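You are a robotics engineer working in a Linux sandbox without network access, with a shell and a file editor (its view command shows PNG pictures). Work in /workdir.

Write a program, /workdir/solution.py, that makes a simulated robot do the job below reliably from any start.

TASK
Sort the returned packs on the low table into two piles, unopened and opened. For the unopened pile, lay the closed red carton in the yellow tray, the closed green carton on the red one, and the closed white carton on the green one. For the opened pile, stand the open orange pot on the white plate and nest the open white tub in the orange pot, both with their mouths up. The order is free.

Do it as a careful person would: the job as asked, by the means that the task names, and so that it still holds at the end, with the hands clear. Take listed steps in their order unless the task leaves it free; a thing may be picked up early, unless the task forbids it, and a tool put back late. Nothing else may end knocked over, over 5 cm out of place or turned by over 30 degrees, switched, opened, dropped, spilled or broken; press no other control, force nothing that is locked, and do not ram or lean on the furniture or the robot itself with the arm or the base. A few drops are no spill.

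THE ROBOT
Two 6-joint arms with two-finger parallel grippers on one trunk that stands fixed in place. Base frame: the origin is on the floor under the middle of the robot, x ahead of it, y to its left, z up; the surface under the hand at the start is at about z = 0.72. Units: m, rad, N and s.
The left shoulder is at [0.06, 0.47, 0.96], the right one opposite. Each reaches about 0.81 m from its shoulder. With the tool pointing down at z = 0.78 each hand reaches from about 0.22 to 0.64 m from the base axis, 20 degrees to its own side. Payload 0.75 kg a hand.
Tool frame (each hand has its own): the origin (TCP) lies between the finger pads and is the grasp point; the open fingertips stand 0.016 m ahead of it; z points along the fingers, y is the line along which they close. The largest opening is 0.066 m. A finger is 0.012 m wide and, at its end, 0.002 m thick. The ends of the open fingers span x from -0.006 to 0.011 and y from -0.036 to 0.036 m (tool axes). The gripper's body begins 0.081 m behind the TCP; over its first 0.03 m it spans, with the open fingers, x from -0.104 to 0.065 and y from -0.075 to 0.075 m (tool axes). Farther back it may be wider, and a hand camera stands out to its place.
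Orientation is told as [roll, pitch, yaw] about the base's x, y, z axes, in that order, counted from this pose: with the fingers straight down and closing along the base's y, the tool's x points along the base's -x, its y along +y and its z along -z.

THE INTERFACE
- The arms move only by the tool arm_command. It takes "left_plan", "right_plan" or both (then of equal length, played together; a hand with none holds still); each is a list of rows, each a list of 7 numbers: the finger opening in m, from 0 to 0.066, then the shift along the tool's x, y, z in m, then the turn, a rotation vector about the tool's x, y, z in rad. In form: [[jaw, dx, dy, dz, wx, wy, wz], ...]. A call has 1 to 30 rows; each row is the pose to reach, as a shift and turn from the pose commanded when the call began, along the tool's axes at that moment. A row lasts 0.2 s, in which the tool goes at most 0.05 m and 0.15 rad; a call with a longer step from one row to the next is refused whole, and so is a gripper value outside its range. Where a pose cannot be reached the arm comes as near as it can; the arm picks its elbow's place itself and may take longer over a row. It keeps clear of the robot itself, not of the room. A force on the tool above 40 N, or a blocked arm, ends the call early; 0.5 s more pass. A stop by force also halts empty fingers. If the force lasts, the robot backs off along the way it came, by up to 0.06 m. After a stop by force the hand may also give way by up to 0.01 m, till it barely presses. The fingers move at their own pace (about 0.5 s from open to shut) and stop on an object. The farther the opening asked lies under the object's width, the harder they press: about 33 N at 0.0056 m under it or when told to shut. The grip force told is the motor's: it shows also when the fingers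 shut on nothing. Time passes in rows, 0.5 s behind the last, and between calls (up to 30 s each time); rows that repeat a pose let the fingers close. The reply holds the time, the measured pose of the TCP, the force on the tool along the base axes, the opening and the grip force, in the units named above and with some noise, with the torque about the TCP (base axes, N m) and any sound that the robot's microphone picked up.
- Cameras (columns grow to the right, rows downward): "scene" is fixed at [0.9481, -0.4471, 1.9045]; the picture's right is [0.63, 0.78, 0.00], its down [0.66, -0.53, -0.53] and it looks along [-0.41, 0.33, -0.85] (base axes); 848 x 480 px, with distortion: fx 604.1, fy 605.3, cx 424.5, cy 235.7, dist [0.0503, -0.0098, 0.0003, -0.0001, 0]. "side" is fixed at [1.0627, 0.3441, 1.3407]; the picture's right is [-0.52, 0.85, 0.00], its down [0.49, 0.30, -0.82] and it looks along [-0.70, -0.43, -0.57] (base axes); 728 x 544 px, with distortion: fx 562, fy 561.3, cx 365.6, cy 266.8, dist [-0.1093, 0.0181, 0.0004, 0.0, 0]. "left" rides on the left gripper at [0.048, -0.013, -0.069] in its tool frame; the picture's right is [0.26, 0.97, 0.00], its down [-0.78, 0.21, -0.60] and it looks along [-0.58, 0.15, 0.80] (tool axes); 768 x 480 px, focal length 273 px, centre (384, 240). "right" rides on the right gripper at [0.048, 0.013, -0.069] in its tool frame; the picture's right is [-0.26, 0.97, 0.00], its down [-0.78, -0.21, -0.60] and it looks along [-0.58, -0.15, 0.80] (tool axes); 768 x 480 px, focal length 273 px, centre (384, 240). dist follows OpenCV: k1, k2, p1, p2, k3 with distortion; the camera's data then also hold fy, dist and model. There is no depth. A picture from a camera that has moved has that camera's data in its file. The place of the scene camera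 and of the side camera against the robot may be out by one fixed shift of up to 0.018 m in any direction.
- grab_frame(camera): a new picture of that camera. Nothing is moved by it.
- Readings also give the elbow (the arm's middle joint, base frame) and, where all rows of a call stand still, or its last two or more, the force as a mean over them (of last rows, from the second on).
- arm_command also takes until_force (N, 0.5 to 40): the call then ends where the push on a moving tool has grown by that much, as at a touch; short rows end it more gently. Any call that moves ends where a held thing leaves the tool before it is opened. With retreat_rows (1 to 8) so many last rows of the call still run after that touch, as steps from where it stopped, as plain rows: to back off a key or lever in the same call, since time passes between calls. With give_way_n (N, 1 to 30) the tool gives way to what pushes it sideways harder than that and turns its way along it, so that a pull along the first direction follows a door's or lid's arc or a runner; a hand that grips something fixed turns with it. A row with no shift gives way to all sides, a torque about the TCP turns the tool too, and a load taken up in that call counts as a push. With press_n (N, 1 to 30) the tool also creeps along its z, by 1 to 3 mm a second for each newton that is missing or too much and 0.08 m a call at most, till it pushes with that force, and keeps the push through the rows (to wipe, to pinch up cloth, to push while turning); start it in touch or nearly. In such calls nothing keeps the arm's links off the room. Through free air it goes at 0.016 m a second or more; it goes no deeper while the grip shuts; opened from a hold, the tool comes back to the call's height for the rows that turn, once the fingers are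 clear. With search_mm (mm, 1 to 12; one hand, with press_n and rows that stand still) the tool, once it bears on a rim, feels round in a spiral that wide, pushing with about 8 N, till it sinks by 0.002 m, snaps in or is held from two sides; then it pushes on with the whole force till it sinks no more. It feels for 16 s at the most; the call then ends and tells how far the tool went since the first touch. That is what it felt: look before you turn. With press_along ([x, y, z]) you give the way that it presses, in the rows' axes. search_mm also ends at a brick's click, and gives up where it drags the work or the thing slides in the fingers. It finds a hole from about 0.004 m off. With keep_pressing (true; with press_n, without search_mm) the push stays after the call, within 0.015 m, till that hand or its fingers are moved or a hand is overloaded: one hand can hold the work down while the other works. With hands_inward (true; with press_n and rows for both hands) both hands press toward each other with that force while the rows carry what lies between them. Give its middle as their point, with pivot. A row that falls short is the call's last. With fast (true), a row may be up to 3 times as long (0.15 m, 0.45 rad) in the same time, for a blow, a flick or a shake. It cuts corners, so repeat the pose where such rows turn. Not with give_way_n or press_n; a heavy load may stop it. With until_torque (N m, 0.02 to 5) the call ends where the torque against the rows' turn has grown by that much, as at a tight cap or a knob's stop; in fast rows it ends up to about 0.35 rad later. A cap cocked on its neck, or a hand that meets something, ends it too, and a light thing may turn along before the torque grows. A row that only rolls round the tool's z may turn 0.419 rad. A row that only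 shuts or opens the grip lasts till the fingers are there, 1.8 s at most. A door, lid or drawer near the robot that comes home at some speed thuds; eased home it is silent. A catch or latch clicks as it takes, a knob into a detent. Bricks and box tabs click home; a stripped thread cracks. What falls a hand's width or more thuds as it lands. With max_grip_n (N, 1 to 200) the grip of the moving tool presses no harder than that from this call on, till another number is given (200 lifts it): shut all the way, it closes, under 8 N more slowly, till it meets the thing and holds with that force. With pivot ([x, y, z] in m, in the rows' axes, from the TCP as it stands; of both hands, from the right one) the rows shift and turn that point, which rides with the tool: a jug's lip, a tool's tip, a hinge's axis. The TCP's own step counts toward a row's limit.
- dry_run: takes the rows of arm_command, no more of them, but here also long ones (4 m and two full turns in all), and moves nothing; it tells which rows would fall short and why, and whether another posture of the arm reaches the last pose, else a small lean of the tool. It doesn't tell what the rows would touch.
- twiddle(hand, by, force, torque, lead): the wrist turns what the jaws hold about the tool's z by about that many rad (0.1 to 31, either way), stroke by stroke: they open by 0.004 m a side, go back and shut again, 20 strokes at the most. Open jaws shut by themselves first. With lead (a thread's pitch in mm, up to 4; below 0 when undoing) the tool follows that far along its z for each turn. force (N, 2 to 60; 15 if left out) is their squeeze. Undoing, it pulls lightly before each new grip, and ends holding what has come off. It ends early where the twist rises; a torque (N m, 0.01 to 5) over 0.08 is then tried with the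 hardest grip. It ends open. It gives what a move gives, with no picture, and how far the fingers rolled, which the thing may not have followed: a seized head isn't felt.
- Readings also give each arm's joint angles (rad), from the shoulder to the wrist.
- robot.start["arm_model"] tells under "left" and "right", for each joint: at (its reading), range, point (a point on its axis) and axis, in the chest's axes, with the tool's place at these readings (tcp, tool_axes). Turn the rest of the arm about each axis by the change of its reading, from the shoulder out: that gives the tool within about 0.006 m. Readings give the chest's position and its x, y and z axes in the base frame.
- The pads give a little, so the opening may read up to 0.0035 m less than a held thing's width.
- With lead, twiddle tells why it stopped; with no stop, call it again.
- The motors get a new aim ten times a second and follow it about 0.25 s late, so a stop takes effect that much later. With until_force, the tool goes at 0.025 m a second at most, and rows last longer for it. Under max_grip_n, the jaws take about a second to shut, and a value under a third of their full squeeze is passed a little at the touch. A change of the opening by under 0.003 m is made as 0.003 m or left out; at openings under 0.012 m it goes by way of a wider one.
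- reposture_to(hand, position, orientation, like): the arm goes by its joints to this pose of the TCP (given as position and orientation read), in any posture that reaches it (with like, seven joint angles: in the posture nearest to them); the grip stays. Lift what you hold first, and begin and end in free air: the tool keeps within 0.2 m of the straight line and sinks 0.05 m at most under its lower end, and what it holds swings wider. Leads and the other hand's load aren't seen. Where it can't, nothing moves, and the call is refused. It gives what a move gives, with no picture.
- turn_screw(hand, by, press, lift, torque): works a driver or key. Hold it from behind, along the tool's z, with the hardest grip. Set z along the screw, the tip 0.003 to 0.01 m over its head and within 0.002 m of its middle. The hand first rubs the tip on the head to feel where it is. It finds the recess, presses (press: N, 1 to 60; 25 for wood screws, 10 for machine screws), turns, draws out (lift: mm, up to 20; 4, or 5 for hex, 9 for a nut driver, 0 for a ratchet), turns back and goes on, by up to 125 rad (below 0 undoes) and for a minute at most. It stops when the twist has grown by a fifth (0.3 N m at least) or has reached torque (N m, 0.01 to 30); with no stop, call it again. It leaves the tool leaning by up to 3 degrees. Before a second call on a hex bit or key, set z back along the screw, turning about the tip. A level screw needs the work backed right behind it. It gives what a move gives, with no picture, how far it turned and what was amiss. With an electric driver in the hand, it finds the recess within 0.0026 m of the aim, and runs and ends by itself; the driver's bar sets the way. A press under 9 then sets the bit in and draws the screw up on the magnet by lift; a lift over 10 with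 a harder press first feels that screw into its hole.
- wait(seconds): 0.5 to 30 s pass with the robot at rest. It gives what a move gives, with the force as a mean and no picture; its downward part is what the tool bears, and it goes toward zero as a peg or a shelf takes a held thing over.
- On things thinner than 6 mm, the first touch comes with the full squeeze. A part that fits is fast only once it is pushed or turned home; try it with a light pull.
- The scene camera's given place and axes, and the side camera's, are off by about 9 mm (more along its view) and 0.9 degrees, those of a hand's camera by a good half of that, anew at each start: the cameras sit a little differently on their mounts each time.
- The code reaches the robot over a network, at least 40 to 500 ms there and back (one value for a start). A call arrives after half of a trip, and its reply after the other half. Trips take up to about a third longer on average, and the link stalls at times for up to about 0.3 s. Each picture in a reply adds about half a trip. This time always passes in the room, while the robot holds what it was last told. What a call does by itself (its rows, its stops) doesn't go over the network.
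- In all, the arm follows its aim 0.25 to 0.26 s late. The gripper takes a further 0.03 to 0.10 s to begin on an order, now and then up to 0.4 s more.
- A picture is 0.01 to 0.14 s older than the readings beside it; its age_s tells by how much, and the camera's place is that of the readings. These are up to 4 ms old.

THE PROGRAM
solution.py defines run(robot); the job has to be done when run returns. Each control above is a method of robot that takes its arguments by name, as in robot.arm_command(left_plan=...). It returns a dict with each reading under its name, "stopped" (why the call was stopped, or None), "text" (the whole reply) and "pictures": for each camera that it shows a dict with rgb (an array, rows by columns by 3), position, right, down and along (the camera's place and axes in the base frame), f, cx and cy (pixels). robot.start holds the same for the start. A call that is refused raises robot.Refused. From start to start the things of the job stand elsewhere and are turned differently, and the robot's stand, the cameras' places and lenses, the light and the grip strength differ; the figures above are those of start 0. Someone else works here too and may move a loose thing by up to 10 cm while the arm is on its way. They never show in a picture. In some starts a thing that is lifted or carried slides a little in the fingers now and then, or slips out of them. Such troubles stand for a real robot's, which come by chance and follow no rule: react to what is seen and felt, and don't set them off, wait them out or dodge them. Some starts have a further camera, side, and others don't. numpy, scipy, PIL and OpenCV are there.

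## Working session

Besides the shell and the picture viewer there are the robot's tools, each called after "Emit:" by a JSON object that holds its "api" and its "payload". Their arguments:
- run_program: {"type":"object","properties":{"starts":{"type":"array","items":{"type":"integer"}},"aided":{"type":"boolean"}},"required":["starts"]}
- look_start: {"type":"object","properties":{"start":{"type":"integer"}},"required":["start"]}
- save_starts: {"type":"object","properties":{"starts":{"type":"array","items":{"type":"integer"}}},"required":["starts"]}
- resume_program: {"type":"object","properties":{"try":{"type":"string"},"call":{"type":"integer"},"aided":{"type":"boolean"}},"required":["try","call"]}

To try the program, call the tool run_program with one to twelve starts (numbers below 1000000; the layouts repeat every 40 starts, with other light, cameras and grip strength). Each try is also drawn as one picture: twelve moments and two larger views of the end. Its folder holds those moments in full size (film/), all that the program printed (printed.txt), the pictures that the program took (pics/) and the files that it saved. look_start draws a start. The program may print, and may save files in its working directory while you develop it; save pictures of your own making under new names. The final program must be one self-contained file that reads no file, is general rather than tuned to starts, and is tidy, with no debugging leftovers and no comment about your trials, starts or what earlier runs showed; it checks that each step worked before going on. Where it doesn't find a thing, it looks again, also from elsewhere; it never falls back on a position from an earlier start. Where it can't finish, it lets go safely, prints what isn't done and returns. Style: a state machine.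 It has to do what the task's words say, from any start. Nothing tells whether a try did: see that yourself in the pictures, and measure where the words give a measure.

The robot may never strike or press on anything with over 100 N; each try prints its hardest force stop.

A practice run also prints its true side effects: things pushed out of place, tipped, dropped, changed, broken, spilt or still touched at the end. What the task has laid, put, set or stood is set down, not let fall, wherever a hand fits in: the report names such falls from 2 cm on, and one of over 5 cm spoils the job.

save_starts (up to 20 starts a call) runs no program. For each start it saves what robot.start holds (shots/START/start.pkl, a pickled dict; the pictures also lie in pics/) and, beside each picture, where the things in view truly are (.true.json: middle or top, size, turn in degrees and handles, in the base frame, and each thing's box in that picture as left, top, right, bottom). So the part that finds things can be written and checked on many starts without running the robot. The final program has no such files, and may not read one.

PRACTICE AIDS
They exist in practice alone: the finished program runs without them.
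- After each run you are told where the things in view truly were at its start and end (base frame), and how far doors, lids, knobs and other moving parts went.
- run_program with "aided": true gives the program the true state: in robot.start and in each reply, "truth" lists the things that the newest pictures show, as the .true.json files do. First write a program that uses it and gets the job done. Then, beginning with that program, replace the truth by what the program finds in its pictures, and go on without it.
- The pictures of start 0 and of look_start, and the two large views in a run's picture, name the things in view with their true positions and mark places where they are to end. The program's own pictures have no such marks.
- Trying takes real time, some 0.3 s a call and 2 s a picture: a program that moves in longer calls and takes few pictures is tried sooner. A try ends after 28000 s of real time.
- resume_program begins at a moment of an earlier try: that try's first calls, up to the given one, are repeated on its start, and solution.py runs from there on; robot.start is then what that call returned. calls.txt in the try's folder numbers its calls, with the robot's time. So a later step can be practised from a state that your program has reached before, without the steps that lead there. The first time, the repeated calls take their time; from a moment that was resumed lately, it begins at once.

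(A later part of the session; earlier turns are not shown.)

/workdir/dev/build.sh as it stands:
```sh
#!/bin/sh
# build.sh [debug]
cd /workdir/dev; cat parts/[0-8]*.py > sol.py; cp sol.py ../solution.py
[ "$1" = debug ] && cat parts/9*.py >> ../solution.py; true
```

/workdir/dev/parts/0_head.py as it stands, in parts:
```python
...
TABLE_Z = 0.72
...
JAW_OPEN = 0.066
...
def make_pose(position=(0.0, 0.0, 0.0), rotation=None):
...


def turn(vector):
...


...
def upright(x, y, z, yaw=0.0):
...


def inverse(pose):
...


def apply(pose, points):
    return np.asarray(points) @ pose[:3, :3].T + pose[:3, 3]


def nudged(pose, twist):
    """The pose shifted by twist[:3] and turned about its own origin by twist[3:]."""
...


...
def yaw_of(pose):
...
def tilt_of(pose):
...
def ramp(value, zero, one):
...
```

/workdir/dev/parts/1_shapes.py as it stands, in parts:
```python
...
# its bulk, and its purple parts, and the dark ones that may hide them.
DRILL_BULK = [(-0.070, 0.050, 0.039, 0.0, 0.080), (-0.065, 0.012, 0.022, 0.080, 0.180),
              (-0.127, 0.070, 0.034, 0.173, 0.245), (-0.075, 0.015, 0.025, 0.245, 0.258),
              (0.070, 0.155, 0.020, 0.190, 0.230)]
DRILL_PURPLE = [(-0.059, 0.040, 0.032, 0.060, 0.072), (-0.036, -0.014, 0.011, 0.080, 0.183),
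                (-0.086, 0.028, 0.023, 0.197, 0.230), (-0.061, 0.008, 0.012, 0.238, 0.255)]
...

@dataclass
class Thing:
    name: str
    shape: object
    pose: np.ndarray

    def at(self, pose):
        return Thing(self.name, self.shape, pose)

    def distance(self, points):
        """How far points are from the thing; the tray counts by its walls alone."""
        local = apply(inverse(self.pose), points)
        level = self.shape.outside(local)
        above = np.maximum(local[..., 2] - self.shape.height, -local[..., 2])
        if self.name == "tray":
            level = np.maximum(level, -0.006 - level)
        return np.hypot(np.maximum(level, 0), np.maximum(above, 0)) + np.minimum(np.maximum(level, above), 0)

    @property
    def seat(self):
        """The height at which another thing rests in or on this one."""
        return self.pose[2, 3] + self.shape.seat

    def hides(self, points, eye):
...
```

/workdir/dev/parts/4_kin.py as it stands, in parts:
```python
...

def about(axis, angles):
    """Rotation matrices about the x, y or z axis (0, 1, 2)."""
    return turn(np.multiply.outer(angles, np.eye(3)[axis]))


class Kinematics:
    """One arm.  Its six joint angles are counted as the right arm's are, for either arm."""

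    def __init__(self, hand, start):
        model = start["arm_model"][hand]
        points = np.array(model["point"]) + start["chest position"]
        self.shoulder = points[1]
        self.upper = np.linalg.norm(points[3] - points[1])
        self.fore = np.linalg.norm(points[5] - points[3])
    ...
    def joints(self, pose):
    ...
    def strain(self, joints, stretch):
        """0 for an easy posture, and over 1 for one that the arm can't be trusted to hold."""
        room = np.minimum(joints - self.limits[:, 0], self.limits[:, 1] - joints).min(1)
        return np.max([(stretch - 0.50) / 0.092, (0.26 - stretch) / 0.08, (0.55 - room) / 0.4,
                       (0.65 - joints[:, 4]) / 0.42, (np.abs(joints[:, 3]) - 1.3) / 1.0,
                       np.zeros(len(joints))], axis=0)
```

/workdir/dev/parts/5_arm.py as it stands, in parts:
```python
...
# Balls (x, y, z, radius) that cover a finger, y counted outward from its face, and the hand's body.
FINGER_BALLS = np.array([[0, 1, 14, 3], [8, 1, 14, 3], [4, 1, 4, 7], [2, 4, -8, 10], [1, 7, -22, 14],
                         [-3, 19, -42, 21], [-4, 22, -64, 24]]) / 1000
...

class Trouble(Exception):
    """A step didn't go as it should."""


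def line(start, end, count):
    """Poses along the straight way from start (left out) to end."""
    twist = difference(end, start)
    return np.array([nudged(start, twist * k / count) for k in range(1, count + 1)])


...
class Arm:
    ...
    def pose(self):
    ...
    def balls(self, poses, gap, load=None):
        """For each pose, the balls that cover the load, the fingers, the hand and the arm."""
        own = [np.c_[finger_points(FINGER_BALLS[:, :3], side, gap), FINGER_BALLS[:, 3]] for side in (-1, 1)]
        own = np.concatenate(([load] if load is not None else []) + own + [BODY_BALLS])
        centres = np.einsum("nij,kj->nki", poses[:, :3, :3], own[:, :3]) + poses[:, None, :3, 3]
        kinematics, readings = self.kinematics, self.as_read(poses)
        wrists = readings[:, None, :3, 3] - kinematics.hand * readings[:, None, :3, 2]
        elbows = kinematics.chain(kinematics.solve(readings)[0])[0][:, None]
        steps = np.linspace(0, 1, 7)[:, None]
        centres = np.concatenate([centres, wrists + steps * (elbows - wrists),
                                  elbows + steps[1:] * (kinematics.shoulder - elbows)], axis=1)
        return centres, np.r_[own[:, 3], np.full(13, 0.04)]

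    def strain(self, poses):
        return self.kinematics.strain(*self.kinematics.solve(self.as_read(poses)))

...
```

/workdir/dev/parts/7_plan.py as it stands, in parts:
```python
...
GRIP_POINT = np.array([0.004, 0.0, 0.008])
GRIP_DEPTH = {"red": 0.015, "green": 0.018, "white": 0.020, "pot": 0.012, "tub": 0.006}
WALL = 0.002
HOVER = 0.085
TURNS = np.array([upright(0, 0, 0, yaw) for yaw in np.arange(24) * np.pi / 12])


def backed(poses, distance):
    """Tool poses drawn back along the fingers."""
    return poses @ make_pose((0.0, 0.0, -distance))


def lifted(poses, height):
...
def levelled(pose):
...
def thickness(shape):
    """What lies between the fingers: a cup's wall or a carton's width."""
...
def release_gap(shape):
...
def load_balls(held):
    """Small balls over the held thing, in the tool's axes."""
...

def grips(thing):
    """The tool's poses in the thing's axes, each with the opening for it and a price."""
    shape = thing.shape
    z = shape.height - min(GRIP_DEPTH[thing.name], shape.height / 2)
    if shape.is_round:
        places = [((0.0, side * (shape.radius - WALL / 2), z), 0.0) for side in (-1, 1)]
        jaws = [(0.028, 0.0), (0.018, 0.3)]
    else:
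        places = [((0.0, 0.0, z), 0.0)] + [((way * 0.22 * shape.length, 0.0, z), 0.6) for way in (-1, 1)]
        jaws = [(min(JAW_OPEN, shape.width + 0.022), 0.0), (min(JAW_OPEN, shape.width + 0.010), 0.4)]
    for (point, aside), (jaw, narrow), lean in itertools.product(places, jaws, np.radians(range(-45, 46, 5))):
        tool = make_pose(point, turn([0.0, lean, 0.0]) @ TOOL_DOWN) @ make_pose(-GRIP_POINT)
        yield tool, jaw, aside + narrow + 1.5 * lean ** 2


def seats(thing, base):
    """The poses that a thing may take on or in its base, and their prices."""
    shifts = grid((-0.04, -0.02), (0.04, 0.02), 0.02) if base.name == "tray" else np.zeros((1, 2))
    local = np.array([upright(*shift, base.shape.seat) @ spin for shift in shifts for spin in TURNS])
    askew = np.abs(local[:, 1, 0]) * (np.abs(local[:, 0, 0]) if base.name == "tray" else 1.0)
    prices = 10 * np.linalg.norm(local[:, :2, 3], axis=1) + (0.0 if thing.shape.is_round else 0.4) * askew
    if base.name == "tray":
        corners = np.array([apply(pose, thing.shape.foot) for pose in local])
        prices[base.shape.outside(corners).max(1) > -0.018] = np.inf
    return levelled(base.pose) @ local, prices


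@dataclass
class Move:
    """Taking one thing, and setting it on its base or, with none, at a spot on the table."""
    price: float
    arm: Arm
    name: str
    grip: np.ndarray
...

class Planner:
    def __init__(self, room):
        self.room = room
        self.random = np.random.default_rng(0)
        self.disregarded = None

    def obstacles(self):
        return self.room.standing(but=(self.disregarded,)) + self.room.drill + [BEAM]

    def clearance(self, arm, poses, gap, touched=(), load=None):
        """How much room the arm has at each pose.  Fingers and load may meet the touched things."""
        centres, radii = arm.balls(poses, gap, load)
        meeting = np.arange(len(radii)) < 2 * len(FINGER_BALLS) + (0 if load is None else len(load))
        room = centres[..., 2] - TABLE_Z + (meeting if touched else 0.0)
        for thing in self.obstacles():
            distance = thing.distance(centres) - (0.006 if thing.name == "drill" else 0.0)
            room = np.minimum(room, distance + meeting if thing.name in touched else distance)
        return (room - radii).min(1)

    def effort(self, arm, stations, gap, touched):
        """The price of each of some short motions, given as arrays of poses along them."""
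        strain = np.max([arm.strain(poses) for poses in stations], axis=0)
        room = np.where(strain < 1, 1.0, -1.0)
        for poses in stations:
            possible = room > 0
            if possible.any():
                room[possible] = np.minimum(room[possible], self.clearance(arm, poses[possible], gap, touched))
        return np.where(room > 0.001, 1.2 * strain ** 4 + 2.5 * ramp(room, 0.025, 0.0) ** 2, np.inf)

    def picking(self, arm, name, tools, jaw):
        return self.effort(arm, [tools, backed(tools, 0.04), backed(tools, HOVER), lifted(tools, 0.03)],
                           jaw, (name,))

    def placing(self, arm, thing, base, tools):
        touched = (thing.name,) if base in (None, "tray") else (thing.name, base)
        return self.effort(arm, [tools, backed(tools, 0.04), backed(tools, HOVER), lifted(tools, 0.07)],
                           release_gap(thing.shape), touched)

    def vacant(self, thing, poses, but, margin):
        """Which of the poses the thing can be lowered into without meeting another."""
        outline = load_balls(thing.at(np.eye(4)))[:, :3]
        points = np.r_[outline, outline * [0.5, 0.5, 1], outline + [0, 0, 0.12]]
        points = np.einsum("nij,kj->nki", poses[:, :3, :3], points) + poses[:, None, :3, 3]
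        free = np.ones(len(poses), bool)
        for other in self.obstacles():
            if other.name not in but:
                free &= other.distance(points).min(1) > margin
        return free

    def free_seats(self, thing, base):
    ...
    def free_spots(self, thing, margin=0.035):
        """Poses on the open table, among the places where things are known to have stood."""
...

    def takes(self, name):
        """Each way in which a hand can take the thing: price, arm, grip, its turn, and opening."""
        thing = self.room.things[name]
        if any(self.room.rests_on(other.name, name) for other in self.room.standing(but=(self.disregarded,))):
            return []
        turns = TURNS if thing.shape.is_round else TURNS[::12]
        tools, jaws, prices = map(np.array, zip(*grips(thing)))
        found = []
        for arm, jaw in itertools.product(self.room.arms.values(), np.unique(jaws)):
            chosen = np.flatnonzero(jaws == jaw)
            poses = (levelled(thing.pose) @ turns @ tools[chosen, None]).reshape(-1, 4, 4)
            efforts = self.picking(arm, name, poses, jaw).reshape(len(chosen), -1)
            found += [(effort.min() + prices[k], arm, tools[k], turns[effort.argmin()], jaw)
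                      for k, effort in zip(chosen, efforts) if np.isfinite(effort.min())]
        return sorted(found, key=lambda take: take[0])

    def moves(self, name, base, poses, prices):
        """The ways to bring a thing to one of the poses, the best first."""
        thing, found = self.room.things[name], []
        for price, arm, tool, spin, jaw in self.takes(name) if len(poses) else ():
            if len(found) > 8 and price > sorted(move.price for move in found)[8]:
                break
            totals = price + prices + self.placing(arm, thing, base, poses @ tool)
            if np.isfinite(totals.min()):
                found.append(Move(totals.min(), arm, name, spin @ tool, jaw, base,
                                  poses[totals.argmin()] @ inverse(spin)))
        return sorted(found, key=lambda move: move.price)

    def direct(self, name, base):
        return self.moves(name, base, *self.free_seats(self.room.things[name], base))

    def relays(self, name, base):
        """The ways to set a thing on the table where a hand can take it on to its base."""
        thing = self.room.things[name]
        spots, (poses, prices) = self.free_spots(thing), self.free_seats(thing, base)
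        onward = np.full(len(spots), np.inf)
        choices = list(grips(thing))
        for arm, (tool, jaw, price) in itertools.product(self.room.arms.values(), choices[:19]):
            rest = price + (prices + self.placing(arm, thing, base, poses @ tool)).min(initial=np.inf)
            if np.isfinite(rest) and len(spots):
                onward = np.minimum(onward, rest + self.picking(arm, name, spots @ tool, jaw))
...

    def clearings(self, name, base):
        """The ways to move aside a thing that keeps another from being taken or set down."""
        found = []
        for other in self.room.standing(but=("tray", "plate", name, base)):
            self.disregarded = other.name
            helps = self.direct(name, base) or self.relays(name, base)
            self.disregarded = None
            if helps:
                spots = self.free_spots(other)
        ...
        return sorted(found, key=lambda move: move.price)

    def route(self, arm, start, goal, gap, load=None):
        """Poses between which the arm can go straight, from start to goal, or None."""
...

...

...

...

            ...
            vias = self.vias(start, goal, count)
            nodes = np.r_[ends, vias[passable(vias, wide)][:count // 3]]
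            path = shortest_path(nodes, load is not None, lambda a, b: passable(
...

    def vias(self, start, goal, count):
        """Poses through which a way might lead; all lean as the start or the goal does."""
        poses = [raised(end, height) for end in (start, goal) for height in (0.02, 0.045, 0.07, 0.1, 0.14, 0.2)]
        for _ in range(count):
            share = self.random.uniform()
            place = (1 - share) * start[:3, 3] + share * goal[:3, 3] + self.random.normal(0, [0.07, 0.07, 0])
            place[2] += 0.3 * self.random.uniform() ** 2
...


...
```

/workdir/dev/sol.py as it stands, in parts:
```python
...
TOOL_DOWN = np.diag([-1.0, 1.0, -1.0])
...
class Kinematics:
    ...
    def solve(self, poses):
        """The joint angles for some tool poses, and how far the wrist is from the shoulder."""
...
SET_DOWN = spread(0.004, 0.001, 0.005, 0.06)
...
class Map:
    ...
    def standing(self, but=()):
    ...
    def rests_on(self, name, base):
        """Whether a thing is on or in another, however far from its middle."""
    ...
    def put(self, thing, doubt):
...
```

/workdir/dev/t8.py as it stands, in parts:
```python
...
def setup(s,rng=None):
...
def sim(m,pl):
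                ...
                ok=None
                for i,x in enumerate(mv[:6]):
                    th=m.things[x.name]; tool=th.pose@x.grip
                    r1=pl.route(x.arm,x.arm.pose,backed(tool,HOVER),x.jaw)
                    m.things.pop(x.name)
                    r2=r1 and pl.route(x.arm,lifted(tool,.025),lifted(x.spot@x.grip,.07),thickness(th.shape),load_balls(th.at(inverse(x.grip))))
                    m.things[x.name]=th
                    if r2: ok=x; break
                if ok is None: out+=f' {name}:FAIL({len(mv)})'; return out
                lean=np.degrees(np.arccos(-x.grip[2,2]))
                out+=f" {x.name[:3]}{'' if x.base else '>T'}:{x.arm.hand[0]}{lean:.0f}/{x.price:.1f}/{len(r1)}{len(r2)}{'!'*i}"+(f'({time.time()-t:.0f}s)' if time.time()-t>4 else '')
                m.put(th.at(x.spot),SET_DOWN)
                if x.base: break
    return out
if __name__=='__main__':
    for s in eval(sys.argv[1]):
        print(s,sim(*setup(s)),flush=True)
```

View /tmp/a.jpg

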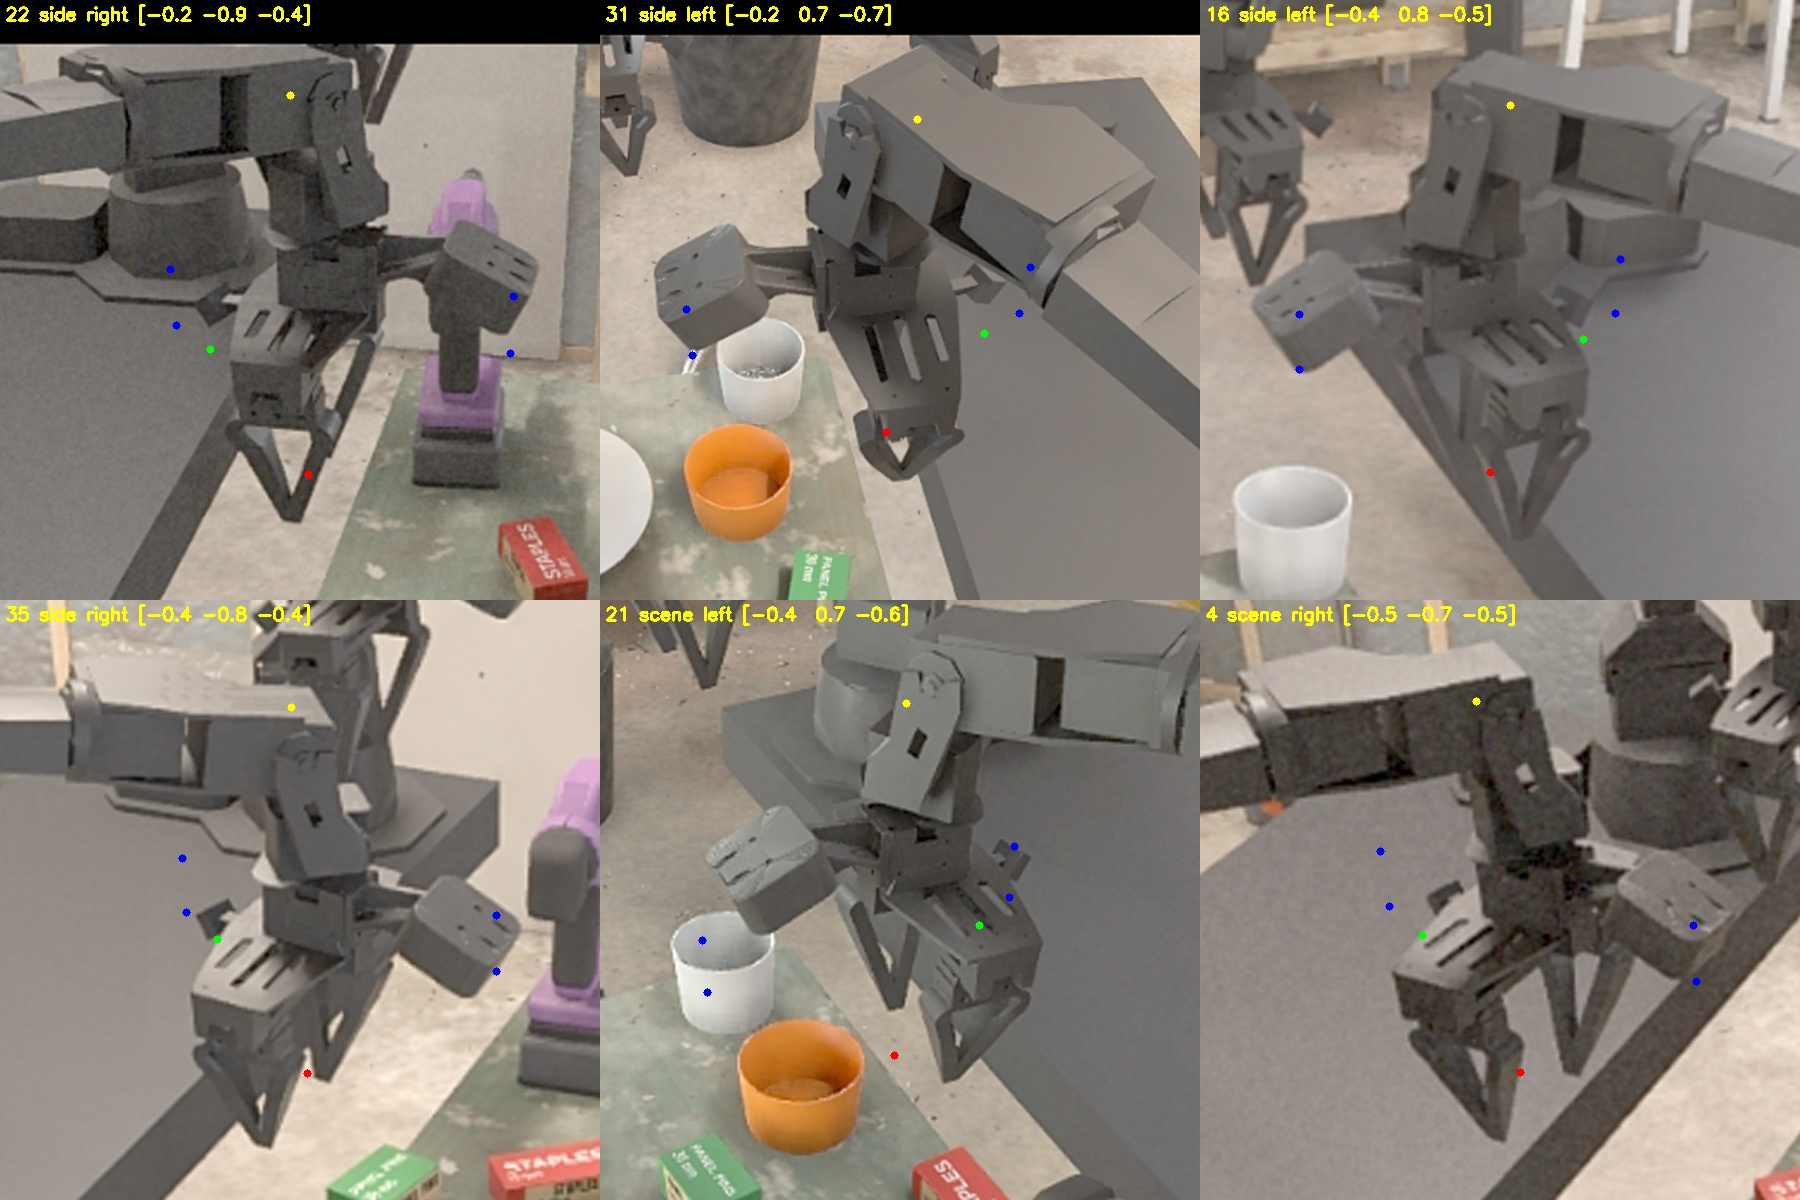

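```bash
cd /workdir/dev && python - <<'E'
def sub(p,a,b,n=1):
    s=open(p).read(); assert s.count(a)>=1,(p,a); open(p,'w').write(s.replace(a,b,n))
def between(p,a,b,new):
    s=open(p).read(); i=s.index(a); j=s.index(b,i); open(p,'w').write(s[:i]+new+s[j:])
between('parts/5_arm.py','FINGER_BALLS =','class Trouble','''FINGER_BALLS = np.array([[0, 1, 12, 3], [8, 1, 12, 3], [4, 1, 3, 7], [2, 3, -8, 10], [1, 6, -22, 14],
                         [-3, 16, -42, 19], [-4, 22, -64, 23]]) / 1000
BODY_BALLS = np.array([[0, -48, -86, 27], [0, -18, -90, 29], [0, 18, -90, 29], [0, 48, -86, 27],
                       [54, -14, -77, 14], [54, 14, -77, 14], [-46, 0, -118, 24], [-86, -8, -116, 31],
                       [-86, 8, -116, 31], [0, 0, -122, 37], [0, 0, -162, 38]]) / 1000


''')
between('parts/1_shapes.py','DRILL_BULK =','DRILL_PURPLE =','''DRILL_BULK = [(-0.070, 0.050, 0.039, 0.0, 0.080), (-0.065, 0.012, 0.022, 0.080, 0.180),
              (-0.126, -0.088, 0.027, 0.178, 0.238), (-0.088, 0.070, 0.033, 0.173, 0.245),
              (-0.075, 0.015, 0.025, 0.245, 0.258), (0.070, 0.155, 0.020, 0.190, 0.230)]
''')
p='parts/7_plan.py'
sub(p,'"red": 0.015, "green": 0.018','"red": 0.012, "green": 0.016')
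between(p,'def grips(thing)','def seats','''def grips(thing):
    """The tool's poses in the thing's axes, and their prices."""
    shape = thing.shape
    z = shape.height - min(GRIP_DEPTH[thing.name], shape.height / 2)
    if shape.is_round:
        places = [((0.0, side * (shape.radius - WALL / 2), z), 0.0) for side in (-1, 1)]
    else:
        places = [((share * shape.length, 0.0, z), 14 * share ** 2) for share in (0, -0.17, 0.17, -0.34, 0.34)]
    found = [(make_pose(point, turn([0.0, lean, 0.0]) @ TOOL_DOWN) @ make_pose(-GRIP_POINT), aside + 1.5 * lean ** 2)
             for (point, aside), lean in itertools.product(places, np.radians(range(-45, 46, 5)))]
    return map(np.array, zip(*found))


def stances(thing):
    """Poses of the thing as the fingers may treat it, and their prices.

    It is turned into itself; a carton may also be rolled a little, as it then lines up in the grip.
    """
    if thing.shape.is_round:
        return TURNS, np.zeros(len(TURNS))
    pivot = np.array([0.0, 0.0, thing.shape.height - GRIP_DEPTH[thing.name]])
    found = [(spin @ make_pose(pivot + [0, 0, 0.01 * abs(roll)], turn([roll, 0.0, 0.0])) @ make_pose(-pivot),
              4 * abs(roll) + 16 * roll ** 2) for spin in TURNS[::12] for roll in (0, -0.12, 0.12, -0.24, 0.24)]
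    return map(np.array, zip(*found))


def openings(shape):
    """Finger openings for the approach, and their prices."""
    spare = (0.026, 0.016) if shape.is_round else (0.022, 0.010)
    return [(min(JAW_OPEN, thickness(shape) + extra), price) for extra, price in zip(spare, (0.0, 0.4))]


''')
sub(p,'''def backed(poses, distance):
    """Tool poses drawn back along the fingers."""
    return poses @ make_pose((0.0, 0.0, -distance))
''','''def backed(poses, distance, slant=0.0):
    """Tool poses drawn back along the fingers, or at a slant toward the hand's camera."""
    return poses @ make_pose(distance * np.array([np.sin(slant), 0.0, -np.cos(slant)]))
''')
between(p,'@dataclass\nclass Move','class Planner','''@dataclass
class Take:
    """A way to take a thing.  stance is the tool's pose in the thing's axes as the fingers close,
    and grip is that pose once they hold it."""
    price: float
    arm: Arm
    name: str
    stance: np.ndarray
    grip: np.ndarray
    jaw: float
    slant: float


@dataclass
class Move:
    """Taking a thing and setting it on its base or, with none, on the table: the tool's goal."""
    price: float
    take: Take
    base: str
    goal: np.ndarray


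''')
between(p,'    def clearance','    def vacant','''    def clearance(self, arm, poses, gap, touched=(), load=None):
        """How much room the arm has at each pose.  Fingers and load may meet the touched things."""
        centres, radii = arm.balls(poses, gap, load)
        meeting = np.arange(len(radii)) < 2 * len(FINGER_BALLS) + (0 if load is None else len(load))
        room = (centres[..., 2] - TABLE_Z - radii) * (1 + 4 * meeting if touched else 1)
        for thing in self.obstacles():
            distance = thing.distance(centres) - radii - (0.004 if thing.name == "drill" else 0.0)
            room = np.minimum(room, distance + meeting if thing.name in touched else distance)
        return room.min(1)

    def effort(self, arm, stations, gap, touched):
        """The price of each of some short motions, given as arrays of poses along them."""
        strain, room = np.zeros(len(stations[0])), np.ones(len(stations[0]))
        for poses in stations:
            possible = (strain < 1) & (room > 0)
            if possible.any():
                strain[possible] = np.maximum(strain[possible], arm.strain(poses[possible]))
                room[possible] = np.minimum(room[possible], self.clearance(arm, poses[possible], gap, touched))
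        twist = arm.kinematics.solve(stations[0])[0][:, [3, 5]]
        prices = 1.2 * strain ** 4 + 4 * ramp(room, 0.028, 0.0) ** 3 + twist ** 2 @ [0.08, 0.04]
        return np.where((strain < 1) & (room > 0.001), prices, np.inf)

    def picking(self, arm, name, tools, jaw, slant=0.0):
        way = [backed(tools, distance, slant) for distance in (HOVER, 0.055, 0.028)]
        prices = self.effort(arm, [tools, lifted(tools, LIFT)] + way, jaw, (name,))
        return np.where(way[0][:, 2, 3] - tools[:, 2, 3] > 0.04, prices + abs(slant), np.inf)

    def placing(self, arm, thing, base, tools):
        touched = (thing.name,) if base in (None, "tray") else (thing.name, base)
        way = [backed(tools, 0.035), backed(tools, HOVER), lifted(tools, DROP_IN[base])]
        return self.effort(arm, [tools] + way, release_gap(thing.shape), touched)

''')
sub(p,'HOVER = 0.085\n','''HOVER = 0.085
LIFT = 0.02
DROP_IN = {None: 0.03, "plate": 0.04, "pot": 0.078, "tray": 0.065, "red": 0.04, "green": 0.03}
''')
between(p,'    def takes','    def clearings','''    def takes(self, name):
        """The best way for each hand to get each grip on the thing, the cheapest first."""
        thing = self.room.things[name]
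        if any(self.room.rests_on(other.name, name) for other in self.room.standing(but=(self.disregarded,))):
            return []
        (tools, prices), (turns, extras) = grips(thing), stances(thing)
        local = turns @ tools[:, None]
        poses = (levelled(thing.pose) @ local).reshape(-1, 4, 4)
        found = []
        for arm in self.room.arms.values():
            ways = list(itertools.product(openings(thing.shape), (0.0, 0.45, -0.45, 0.9)))
            totals = np.array([self.picking(arm, name, poses, jaw, slant).reshape(len(tools), -1) + narrow + extras
                               for (jaw, narrow), slant in ways]) + prices[:, None]
            for k in np.flatnonzero(np.isfinite(totals).any((0, 2))):
                way, j = np.unravel_index(totals[:, k].argmin(), totals[:, k].shape)
                grip = upright(0, 0, 0, yaw_of(turns[j])) @ tools[k]
                found.append(Take(totals[way, k, j], arm, name, local[k, j], grip, ways[way][0][0], ways[way][1]))
        return sorted(found, key=lambda take: take.price)

    def moves(self, name, base, poses, prices):
        """The ways to bring a thing to one of the poses, the best first."""
        thing, found = self.room.things[name], []
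        for take in self.takes(name) if len(poses) else ():
            if len(found) > 8 and take.price + prices.min() > sorted(move.price for move in found)[8]:
                break
            totals = take.price + prices + self.placing(take.arm, thing, base, poses @ take.grip)
            if np.isfinite(totals.min()):
                found.append(Move(totals.min(), take, base, poses[totals.argmin()] @ take.grip))
        return sorted(found, key=lambda move: move.price)

    def direct(self, name, base):
        return self.moves(name, base, *self.free_seats(self.room.things[name], base))

    def relays(self, name, base):
        """The ways to set a thing on the table where a hand can take it on to its base."""
        thing = self.room.things[name]
        spots, (poses, prices) = self.free_spots(thing), self.free_seats(thing, base)
        if not len(spots) or not len(poses):
            return []
        onward, jaw = np.full(len(spots), np.inf), openings(thing.shape)[0][0]
        for arm in self.room.arms.values():
            ends = [(price + (prices + self.placing(arm, thing, base, poses @ tool)).min(), tool)
                    for tool, price in zip(*grips(thing))]
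            for rest, tool in sorted(ends, key=lambda end: end[0])[:5]:
                if np.isfinite(rest):
                    onward = np.minimum(onward, rest + self.picking(arm, name, spots @ tool, jaw))
        best = np.argsort(onward)[:min(200, np.isfinite(onward).sum())]
        both_ways = np.r_[spots[best], spots[best] @ TURNS[12]]
        return self.moves(name, None, both_ways, np.tile(onward[best], 2) + 1.0)

''')
sub(p,'''for height in (0.02, 0.045, 0.07, 0.1, 0.14, 0.2)]
''','''for height in (0.02, 0.045, 0.07, 0.1, 0.14, 0.2)]
        poses += [backed(end, distance, slant) for end in (start, goal) for distance in (0.04, 0.08)
                  for slant in (-0.45, 0.0, 0.45, 0.9)]
''')
sub(p,'[:count // 3]]','[:30 + count // 4]]')
s=open('t8.py').read()
a=s.index('                ok=None'); b=s.index("    return out\nif __name__")
s=s[:a]+'''                ok=None
                for i,x in enumerate(mv[:6]):
                    k=x.take; th=m.things[k.name]; tool=th.pose@k.stance
                    r1=pl.route(k.arm,k.arm.pose,backed(tool,HOVER,k.slant),k.jaw)
                    m.things.pop(k.name)
                    r2=r1 and pl.route(k.arm,lifted(tool,LIFT),lifted(x.goal,DROP_IN[x.base]),thickness(th.shape),load_balls(th.at(inverse(k.grip))))
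                    m.things[k.name]=th
                    if r2: ok=x; break
                    out+='!' if r1 else '?'
                if ok is None: out+=f' {name}:FAIL({len(mv)})'; return out
                lean=np.degrees(np.arccos(-k.grip[2,2])); roll=np.degrees(tilt_of(k.stance@inverse(k.grip))); off=0 if th.shape.is_round else abs(apply(k.grip,GRIP_POINT)[0])*1e3
                out+=f" {k.name[:3]}{'' if x.base else '>T'}:{k.arm.hand[0]}{lean:.0f}"+(f'r{roll:.0f}' if roll>1 else '')+(f'o{off:.0f}' if off>1 else '')+('s' if k.slant else '')+f"/{x.price:.1f}"+(f'({time.time()-t:.0f}s)' if time.time()-t>9 else '')
                m.put(th.at(x.goal@inverse(k.grip)),SET_DOWN)
                if x.base: break
'''+s[b:]
open('t8.py','w').write(s)
E
./build.sh; export OMP_NUM_THREADS=1 OPENBLAS_NUM_THREADS=1; (python t8.py "range(0,20)" > /tmp/t8a.txt 2>&1 &  python t8.py "range(20,40)" > /tmp/t8b.txt 2>&1; wait); cat /tmp/t8a.txt /tmp/t8b.txt | cut -c1-200
```

```text
Still running in the background as job /tmp/bash_jobs.1000/952de45c987a (pid 1323).
```

```bash
cat /tmp/t8a.txt /tmp/t8b.txt | cut -c1-200; ps aux | grep t8.py | head
```

```text
0  pot:r35/1.4 tub:r35/1.1 red:FAIL(0)
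1  pot:r15/0.3 tub:r20/0.5 red>T:l15/4.5(23s) red:l30o15/3.3 gre:l30/1.3 whi:l25s/3.1
2  pot:l0/0.1 tub:l0/0.0 red:r10/0.3 gre>T:l40o12/3.9 gre:r5/0.1 whi:l45o14/2.5
3  pot:r35/1.1 tub:r30/1.0 red:FAIL(0)
4  pot:r35/1.1 tub:r35/1.0 red:FAIL(0)
5  pot:r15/0.4 tub:r20/0.4 red:FAIL(0)
6  pot:r5/0.0 tub:r5/0.1 red:l20o15/4.8(27s) gre:l25/0.6 whi:l25/1.0
7  pot:r25/0.7 tub:r30/0.7 red:l30o31/5.5(29s) gre:l35o12/2.1 whi>T:l0/2.3 whi:l40/1.3
8  pot:r30/0.9 tub:r30/0.8 red:l25o15/3.5 gre:l30/0.8 whi:l20/2.5
9  pot:r25/0.6 tub:r25/0.6! red:l25r7s/5.0(14s) gre:l30o12/1.4 whi:l30/0.8
10  pot:r0/0.0 tub:r0/0.0 red>T:r10/6.4(26s) red:r35o31/5.2(22s) gre:r40/1.9 white:FAIL(0)
11  pot:r35/1.2 tub:r35/1.1 red>T:l15r7/7.8(21s) red:l35o15/5.6(26s) gre:l35/1.6 whi>T:l5/2.2 whi:l40/1.1
12  pot:r20/0.5 tub:r25/0.5 red:l30r7o15/4.8(25s) gre:l25o12/2.2 whi:l30/0.9
13  pot:r5/0.1 tub:r5/0.1 red>T:l20/4.6(21s) red:l30/2.8 gre:l30/1.0 whi:l30/1.5
14  pot:r35/1.1 tub:r35/1.0 red:l25/2.3 gre:l25/0.6 whi:l25/0.8
15  pot:r30/1.0 tub:r30/0.9 red:FAIL(0)
16  pot:r30/0.9 tub:r30/0.9 red:FAIL(0)
17  pot:l0/0.0 tub:l15/0.4 red:FAIL(0)
18  pot:r10/0.1 tub:r10/0.3 red:l20o15/1.5 gre:l30o12/2.5 whi:l20o14/1.5
19  pot:r35/1.2 tub:r35/1.1 red:FAIL(0)
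20  pot:l5/0.0 tub:l10/0.2 red:r25o15s/2.3 gre:r15o12/1.9 whi:r0/0.1
21  pot:r10/0.2 tub:r15/0.3 red>T:r10r14/6.2(29s) red:l25o15/2.3 gre>T:r5/2.2 gre:l30/1.0 whi:l25r7/2.3
22  pot:r25/0.7 tub:r30/0.7 whi>T:l25/10.8(34s) red>T:l15/8.8(34s) red:l35o31/6.9(29s)!! gre:l30o24/3.1(18s) whi:l40/1.1
23  pot:r20/0.6 tub:r25/0.6 red:l30o15/4.4 gre:l25/1.7 whi>T:r25/2.5 whi:l35/0.8
24  pot:r20/0.4 tub:r25/0.5 gre>T:l20/4.7(26s) red:l30/3.2 gre:l30/1.1 whi:l30/1.5
25  pot:r20/0.5 tub:r25/0.6 red:l30r14o15/6.8(27s) gre:l30r7o12/3.4 whi:l40/1.1
26  pot:r30/0.8 tub:r30/0.8!? red:l20r14o15s/6.5(45s) gre:l25/0.8 whi:l25/0.8
27  pot:r10/0.2 tub:r15/0.3 red>T:r5/6.1(52s) red:l30o15/4.9(34s) gre:l25o12/2.6 whi:l35/1.0
28  pot:r25/0.6 tub:r25/0.6 red:FAIL(0)
29  pot:r30/0.8 tub:r30/0.8 red:FAIL(0)
30  pot:r25/0.6 tub:r25/0.7 red:FAIL(0)
31  pot:r5/0.1 tub:r5/0.1 red:l15/1.8 gre:l20/0.6 whi:l20/0.4
32  pot:r30/0.9 tub:r30/0.8 gre>T:l20/11.5(17s)!! gre>T:r0/10.8(27s)! red:l30r14o31s/10.5(24s) gre>T:r0/3.0 gre:l35o12/2.0 whi>T:l10/2.9 whi:l35/1.1
33  pot:r35/1.2 tub:r35/1.1 red:l25r7/3.0 gre:l25/0.8 whi:l20/0.8
34  pot:r30/1.1 tub:r30/1.0 red:l35r7o31/7.4(20s) gre:l35o12s/3.2 whi:l40/1.4
35  pot:r25/0.6 tub:r25/0.7 red:l25o31/6.3(22s) gre:l30/1.8 whi:l30/1.7
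36  pot:r30/0.9 tub:r30/0.8 red:l15/2.4 gre:l15/0.5 whi:l20/0.6
37  pot:r30/0.9 tub:r30/0.9 red:l35o15/4.4 gre:l25o12/2.3 whi:l35/1.4
38  pot:r10/0.1 tub:l30/0.9 red:r15r7/1.3 whi>T:r10r7/4.3(13s) gre:r40/2.1 whi:r5/0.1
39  pot:r30/0.9 tub:r30/0.9 red:l30o15/4.9(20s) gre:l35/1.5 whi:l30r14/3.4
agent     1455  0.0  0.0   4320  2644 ?        S    19:12   0:00 grep t8.py
```

```bash
cd /workdir/dev && cat > t9.py <<'E'
from t8 import *
def worst(pl,arm,P,jaw,touched):
    c,r=arm.balls(P,jaw); w=(1,)
    for k,o in enumerate(pl.obstacles()):
        d=o.distance(c)-r-(.004 if o.name=='drill' else 0)
        if o.name in touched: d[:,:14]=1
        i=np.unravel_index(d.argmin(),d.shape)
        if d.min()<w[0]: w=(round(float(d.min()),3),o.name+str(k-7 if k>6 else ''),int(i[0]),int(i[1]))
    return w
def whyplace(m,pl,name,base):
    th=m.things[name]; poses,pr=pl.free_seats(th,base); rows=[]
    for h,arm in m.arms.items():
        best=None
        for tool,price in zip(*grips(th)):
            T=poses@tool; S=[T,backed(T,.035),backed(T,HOVER),lifted(T,DROP_IN[base])]
            st=np.max([arm.strain(x) for x in S],0); ok=np.flatnonzero(st<1)
            if not len(ok): continue
            cl=np.min([pl.clearance(arm,x[ok],release_gap(th.shape),(name,)) for x in S],0); j=ok[cl.argmax()]
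            if best is None or cl.max()>best[0]: best=(round(float(cl.max()),3),worst(pl,arm,np.array([x[j] for x in S]),release_gap(th.shape),(name,)),round(np.degrees(np.arctan2(tool[0,2],-tool[2,2]))),round(apply(tool,GRIP_POINT)[0]*1e3),round(float(st[j]),2))
        rows.append((h[0],round(float(np.linalg.norm(m.things[base].pose[:2,3]-arm.kinematics.shoulder[:2])),3),best))
    return rows
if __name__=='__main__':
  for s in eval(sys.argv[1]):
    m,pl=setup(s); print(s,len(pl.takes('red')),whyplace(m,pl,'red','tray'))
E
timeout 500 python t9.py "[0,3,4,5,15,16,19,28,29,30,7,22]"
```

```text
0 43 [('l', 0.701, (-0.005, (-0.005, 'tray', 0, 4), 40, -31, 0.95)), ('r', 0.859, None)]
3 113 [('l', 0.711, (-0.006, (-0.006, 'drill4', 0, 29), 35, -31, 0.97)), ('r', 0.845, None)]
4 94 [('l', 0.712, (-0.006, (-0.006, 'drill4', 0, 29), -35, 31, 1.0)), ('r', 0.838, None)]
5 57 [('l', 0.705, (-0.014, (-0.014, 'drill3', 0, 28), 35, -31, 0.95)), ('r', 0.732, None)]
15 99 [('l', 0.714, (-0.017, (-0.017, 'drill4', 0, 29), -35, 31, 0.99)), ('r', 0.756, None)]
16 90 [('l', 0.693, (-0.002, (-0.002, 'tray', 0, 11), 30, -31, 0.82)), ('r', 0.851, None)]
19 79 [('l', 0.716, (-0.002, (-0.002, 'drill4', 0, 29), 45, -31, 0.99)), ('r', 0.88, None)]
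28 60 [('l', 0.703, (-0.006, (-0.006, 'drill2', 0, 28), 30, -31, 0.94)), ('r', 0.776, None)]
29 3 [('l', 0.704, (-0.005, (-0.005, 'drill4', 0, 29), 40, -31, 0.97)), ('r', 0.858, None)]
30 97 [('l', 0.705, (-0.007, (-0.007, 'drill4', 0, 29), 35, -31, 0.98)), ('r', 0.814, None)]
7 76 [('l', 0.711, (0.01, (0.01, 'drill2', 0, 29), 30, -31, 0.97)), ('r', 0.857, None)]
22 40 [('l', 0.697, (0.002, (0.002, 'drill2', 0, 28), 35, -31, 0.91)), ('r', 0.787, None)]
```

```bash
cd /workdir/dev && cat > ed.py <<'E'
def sub(p,a,b,n=1):
    p='/workdir/dev/'+p; s=open(p).read(); assert s.count(a)>=1,(p,a); open(p,'w').write(s.replace(a,b,n))
def between(p,a,b,new):
    p='/workdir/dev/'+p; s=open(p).read(); i=s.index(a); j=s.index(b,i); open(p,'w').write(s[:i]+new+s[j:])
E
python - <<'E'
from ed import *
between('parts/4_kin.py','        room = np.minimum(joints','\n\n','''        room = np.minimum(joints - self.limits[:, 0], self.limits[:, 1] - joints)
        cramp = (1.25 - room / [0.5, 0.16, 0.5, 0.5, 0.5, 0.5]).max(1)
        return np.max([(stretch - 0.50) / 0.092, (0.26 - stretch) / 0.08, cramp,
                       (0.65 - joints[:, 4]) / 0.42, (np.abs(joints[:, 3]) - 1.3) / 1.0,
                       np.zeros(len(joints))], axis=0)''')
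p='parts/5_arm.py'
between(p,'        steps = np.linspace(0, 1, 7)','    def strain','''        centres = np.concatenate([centres, wrists + FOREARM_BALLS[:, :1] * (elbows - wrists),
                                  elbows + UPPER_ARM_BALLS[:, :1] * (kinematics.shoulder - elbows)], axis=1)
        return centres, np.r_[own[:, 3], FOREARM_BALLS[:, 1], UPPER_ARM_BALLS[:, 1]]

''')
sub(p,'''

class Trouble''','''
# Balls along the links, from their outer ends: share of the length, and radius.
FOREARM_BALLS = np.c_[np.linspace(0, 1, 11), np.array([38, 36, 34, 33, 27, 25, 25, 25, 27, 30, 34]) / 1000]
UPPER_ARM_BALLS = np.c_[np.linspace(0.12, 1, 7), np.full(7, 0.038)]


class Trouble''')
p='parts/7_plan.py'
between(p,'        for thing in self.obstacles():\n            distance','    def effort','''        low, high = centres.min(0) - radii[:, None] - 0.04, centres.max(0) + radii[:, None] + 0.04
        for thing in self.obstacles():
            hull = apply(thing.pose, thing.shape.hull)
            near = ((low < hull.max(0)) & (high > hull.min(0))).all(1) & ~(meeting & (thing.name in touched))
            pad = radii[near] + (0.004 if thing.name == "drill" else 0.0)
            room[:, near] = np.minimum(room[:, near], thing.distance(centres[:, near]) - pad)
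        return room.min(1)

''')
s=open('parts/4_kin.py').read()
i=s.index('def about'); j=s.index('class Kinematics')
s=s[:i]+'''def about(axis, angles):
    """Rotation matrices about the x, y or z axis (0, 1, 2)."""
    i, j = (axis + 1) % 3, (axis + 2) % 3
    matrices = np.tile(np.eye(3), (len(angles), 1, 1))
    matrices[:, i, i] = matrices[:, j, j] = np.cos(angles)
    matrices[:, j, i], matrices[:, i, j] = np.sin(angles), -np.sin(angles)
    return matrices


'''+s[j:]
open('parts/4_kin.py','w').write(s)
sub('parts/5_arm.py','np.einsum("nij,kj->nki", poses[:, :3, :3], own[:, :3]) + poses[:, None, :3, 3]','apply(poses, own[:, :3])')
sub('parts/7_plan.py','np.einsum("nij,kj->nki", poses[:, :3, :3], points) + poses[:, None, :3, 3]','apply(poses, points)')
sub('parts/0_head.py','''    return np.asarray(points) @ pose[:3, :3].T + pose[:3, 3]
''','''    """The points as one pose carries them, or as each of an array of poses does."""
    if pose.ndim == 3:
        return points @ pose[:, :3, :3].transpose(0, 2, 1) + pose[:, None, :3, 3]
    return np.asarray(points) @ pose[:3, :3].T + pose[:3, 3]
''')
sub('parts/7_plan.py','corners = np.array([apply(pose, thing.shape.foot) for pose in local])','corners = apply(local, thing.shape.foot)')
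sub('parts/5_arm.py','''    return np.array([nudged(start, twist * k / count) for k in range(1, count + 1)])''','''    shares, poses = np.arange(1, count + 1)[:, None] / count, np.tile(start, (count, 1, 1))
    poses[:, :3, 3] += shares * twist[:3]
    poses[:, :3, :3] = turn(shares * twist[3:]) @ start[:3, :3]
    return poses''')
E
tail -12 parts/4_kin.py; ./build.sh; export OMP_NUM_THREADS=1 OPENBLAS_NUM_THREADS=1; (timeout 550 python t8.py "range(0,20)" > /tmp/t8a.txt 2>&1 &  timeout 550 python t8.py "range(20,40)" > /tmp/t8b.txt 2>&1; wait); cat /tmp/t8a.txt /tmp/t8b.txt | sed 's/pot:[^ ]* //' | cut -c1-200
```

```text
        poses = self.chain(np.r_[joints[None], joints + 1e-4 * np.eye(6)])[1]
        return np.array([difference(pose, poses[0]) for pose in poses[1:]]).T / 1e-4

    def strain(self, joints, stretch):
        """0 for an easy posture, and over 1 for one that the arm can't be trusted to hold."""
        room = np.minimum(joints - self.limits[:, 0], self.limits[:, 1] - joints)
        cramp = (1.25 - room / [0.5, 0.16, 0.5, 0.5, 0.5, 0.5]).max(1)
        return np.max([(stretch - 0.50) / 0.092, (0.26 - stretch) / 0.08, cramp,
                       (0.65 - joints[:, 4]) / 0.42, (np.abs(joints[:, 3]) - 1.3) / 1.0,
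                       np.zeros(len(joints))], axis=0)


0  tub:r35/1.1 red>T:l15r7s/7.7 red:l35o15/4.5(19s) gre:l40/1.3 whi:l40/1.3
1  tub:r20/0.5 red>T:l15/3.6 red:l30/2.4 gre:l30/0.9 whi:l25r7/2.5
2  tub:l0/0.0 red:r10/0.3 gre:l40o12/2.9 whi:l45/2.0
3  tub:r35/0.9 red:l35o15/5.6(15s) gre:l30o12/3.3 whi:l40r7/2.3
4  tub:r35/0.9 red:FAIL(0)
5  tub:r20/0.4 red:FAIL(0)
6  tub:r5/0.1 red:l20/3.0 gre:l25/0.5 whi:l30/1.0
7  tub:r30/0.7 red:l30o15/2.9 gre:l40/1.3 whi>T:l0/2.3 whi:l40/1.3
8  tub:r30/0.8 red:l25/2.4 gre:l30/0.7 whi:l20/1.8
9  tub:r25/0.6! red:l25r7s/4.0(11s)!!!!!! green:FAIL(15)
10  tub:r0/0.0 red>T:r10/4.4 red:r35o15/3.3 gre:r40/1.3 whi:r35r14o14/4.1
11  tub:r35/1.0 red>T:l20/4.6(13s) red:l30/3.0 gre:l35/1.1 whi>T:l5/2.2 whi:l40/1.1
12  tub:r25/0.5 red:l35r7/3.2 gre:l25o12/2.1 whi:l35/0.8
13  tub:r5/0.1 red>T:l15s/3.3 red:l25/1.5 gre:l30/0.8 whi:l30/1.5
14  tub:r35/0.9 red:l20/1.7 gre:l25/0.5 whi:l25/0.8
15  tub:r35/0.9 red:FAIL(0)
16  tub:r35/0.9 red:l30o15/3.9 gre:l30/1.5 whi:l35/1.2
17  tub:l20/0.4 red:FAIL(0)
18  tub:r10/0.3 red:l25/1.0 gre:l30o12/2.4 whi:l20o14/1.5
19  tub:r35/1.0 red:l35o15s/5.9(14s) gre>T:l0/2.5 gre:l40/1.4 whi:l45/1.4
20  tub:l10/0.2 red:r25o15s/1.9 gre:r15o12/1.6 whi:r0/0.1
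21  tub:r15/0.3 red>T:r10r14/5.0(12s) red:l30o15/1.2! gre:l20o12/3.0 whi:l30r7/1.9
22  tub:r30/0.7 red>T:l5r7o15/7.7(9s) red:l30o15/3.8 gre:l35/1.2 whi:l40/1.2
23  tub:r25/0.6 red:l25o15/2.3 gre:l25/1.3 whi:l20o14/2.4
24  tub:r25/0.5 red:l25o31/4.1 gre:l25/1.5 whi:l30/1.5
25  tub:r25/0.6 red:l35r14o15/4.8(12s) gre:l40r7/2.1 whi:l40/1.2
26  tub:r30/0.8 whi>T:l0/5.6(13s) red:l25r14s/4.3 gre:l20/1.1 whi:l20/1.0
27  tub:r15/0.3 red>T:r5/4.0 red:l30/2.9 gre:l30/1.0 whi:l35/1.0
28  tub:r25/0.6 whi>T:l20/7.3(14s) red:l35o31/6.1(14s) gre:l35o12/3.2 whi:l30o14/2.0
29  tub:r30/0.8!! red>T:l20o15/8.7(24s) red:l40o15/4.9(19s) gre>T:l0r7/4.5(19s) gre:l35o12/1.8 whi>T:l5/2.8 whi:l40/1.4
30  tub:r30/0.7 red:FAIL(0)
31  tub:r5/0.1 red:l15/1.0 gre:l25/0.5 whi:l25/0.6
32  tub:r30/0.8! red>T:l15r7o15/6.5(22s) red:l30o15/3.6 gre:l35/1.2 whi>T:l10/2.4 whi:l35/1.0
33  tub:r35/1.0 red:l25r7/2.4 gre:l25/0.7 whi:l20/0.8
34  tub:r35/0.9 red:l40r7o15/3.9 gre:l40s/2.2 whi:l45/1.5
35  tub:r25/0.7 red:l25o15/2.8 gre:l25/1.5 whi:l35/1.1
36  tub:r30/0.8 red:l15/1.7 gre:l15/0.5 whi:l20/0.6
37  tub:r30/0.9 red:l30o15/2.0 gre:l25/1.7 whi:l35/1.3
38  tub:l30/0.7 red:r15r7/1.3 gre:r25o12/4.1 whi:r15/0.9
39  tub:r35/0.9 red:l30o15/3.3 gre:l35/1.2 whi:l25r7o14/2.7
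```

```bash
cd /workdir/dev && export OMP_NUM_THREADS=1 OPENBLAS_NUM_THREADS=1; timeout 500 python t9.py "[4,5,15,30,3,19,28,17]"; python - <<'E'
from t9 import *
for s in (17,):
    m,pl=setup(s); th=m.things['red']; arm=m.arms['right']; print(th.pose[:2,3]*1e3,np.degrees(yaw_of(th.pose)),[ (o.pose[:3,3]*1e3) for o in m.drill])
    res=[]
    for tool,price in zip(*grips(th)):
        for sp,ex in zip(*stances(th)):
            T=th.pose@sp@tool; P=np.array([T,lifted(T,.02),backed(T,.028),backed(T,.055),backed(T,HOVER)])
            st=arm.strain(P).max(); j,stre=arm.kinematics.solve(P[:1])
            if st<1.15: res.append((worst(pl,arm,P,.055,('red',)),round(float(st),2),round(float(stre[0]),3),round(np.degrees(np.arctan2(tool[0,2],-tool[2,2]))),round(apply(tool,GRIP_POINT)[0]*1e3),round(np.degrees(tilt_of(sp))),np.round(j[0],2).tolist()))
    for r in sorted(res,key=lambda r:-r[0][0])[:14]: print(r)
E
```

```text
4 116 [('l', 0.712, (-0.002, (-0.002, 'tray', 0, 18), 40, -15, 0.71)), ('r', 0.838, None)]
5 61 [('l', 0.705, (-0.004, (-0.004, 'tray', 0, 11), 25, -31, 0.85)), ('r', 0.732, (0.0, (0.0, 'tray', 0, 12), 40, -15, 0.94))]
15 121 [('l', 0.714, (-0.007, (-0.007, 'tray', 0, 11), 35, -31, 0.61)), ('r', 0.756, (-0.011, (-0.011, 'tray', 0, 4), 45, -31, 0.92))]
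30 171 [('l', 0.705, (0.0, (0.0, 'tray', 0, 12), 40, -15, 0.62)), ('r', 0.814, None)]
3 131 [('l', 0.711, (0.001, (0.001, 'drill4', 0, 33), 35, -31, 0.81)), ('r', 0.845, None)]
19 79 [('l', 0.716, (0.003, (0.003, 'tray', 0, 5), 35, -31, 0.77)), ('r', 0.88, None)]
28 68 [('l', 0.703, (0.002, (0.002, 'drill2', 0, 31), 25, -31, 0.91)), ('r', 0.776, None)]
17 0 [('l', 0.61, (0.031, (0.031, 'tray', 0, 19), 15, 0, 0.97)), ('r', 0.492, (0.037, (0.037, 'tray', 0, 5), 10, 0, 0.0))]
[ 627. -163.] 122.0 [array([ 650.1, -290. ,  720. ]), array([ 648.7, -273.6,  800. ]), array([ 641.7, -193.4,  898. ]), array([ 650.2, -291. ,  893. ]), array([ 648.4, -270.1,  965. ]), array([ 660.8, -412.1,  910. ])]
```

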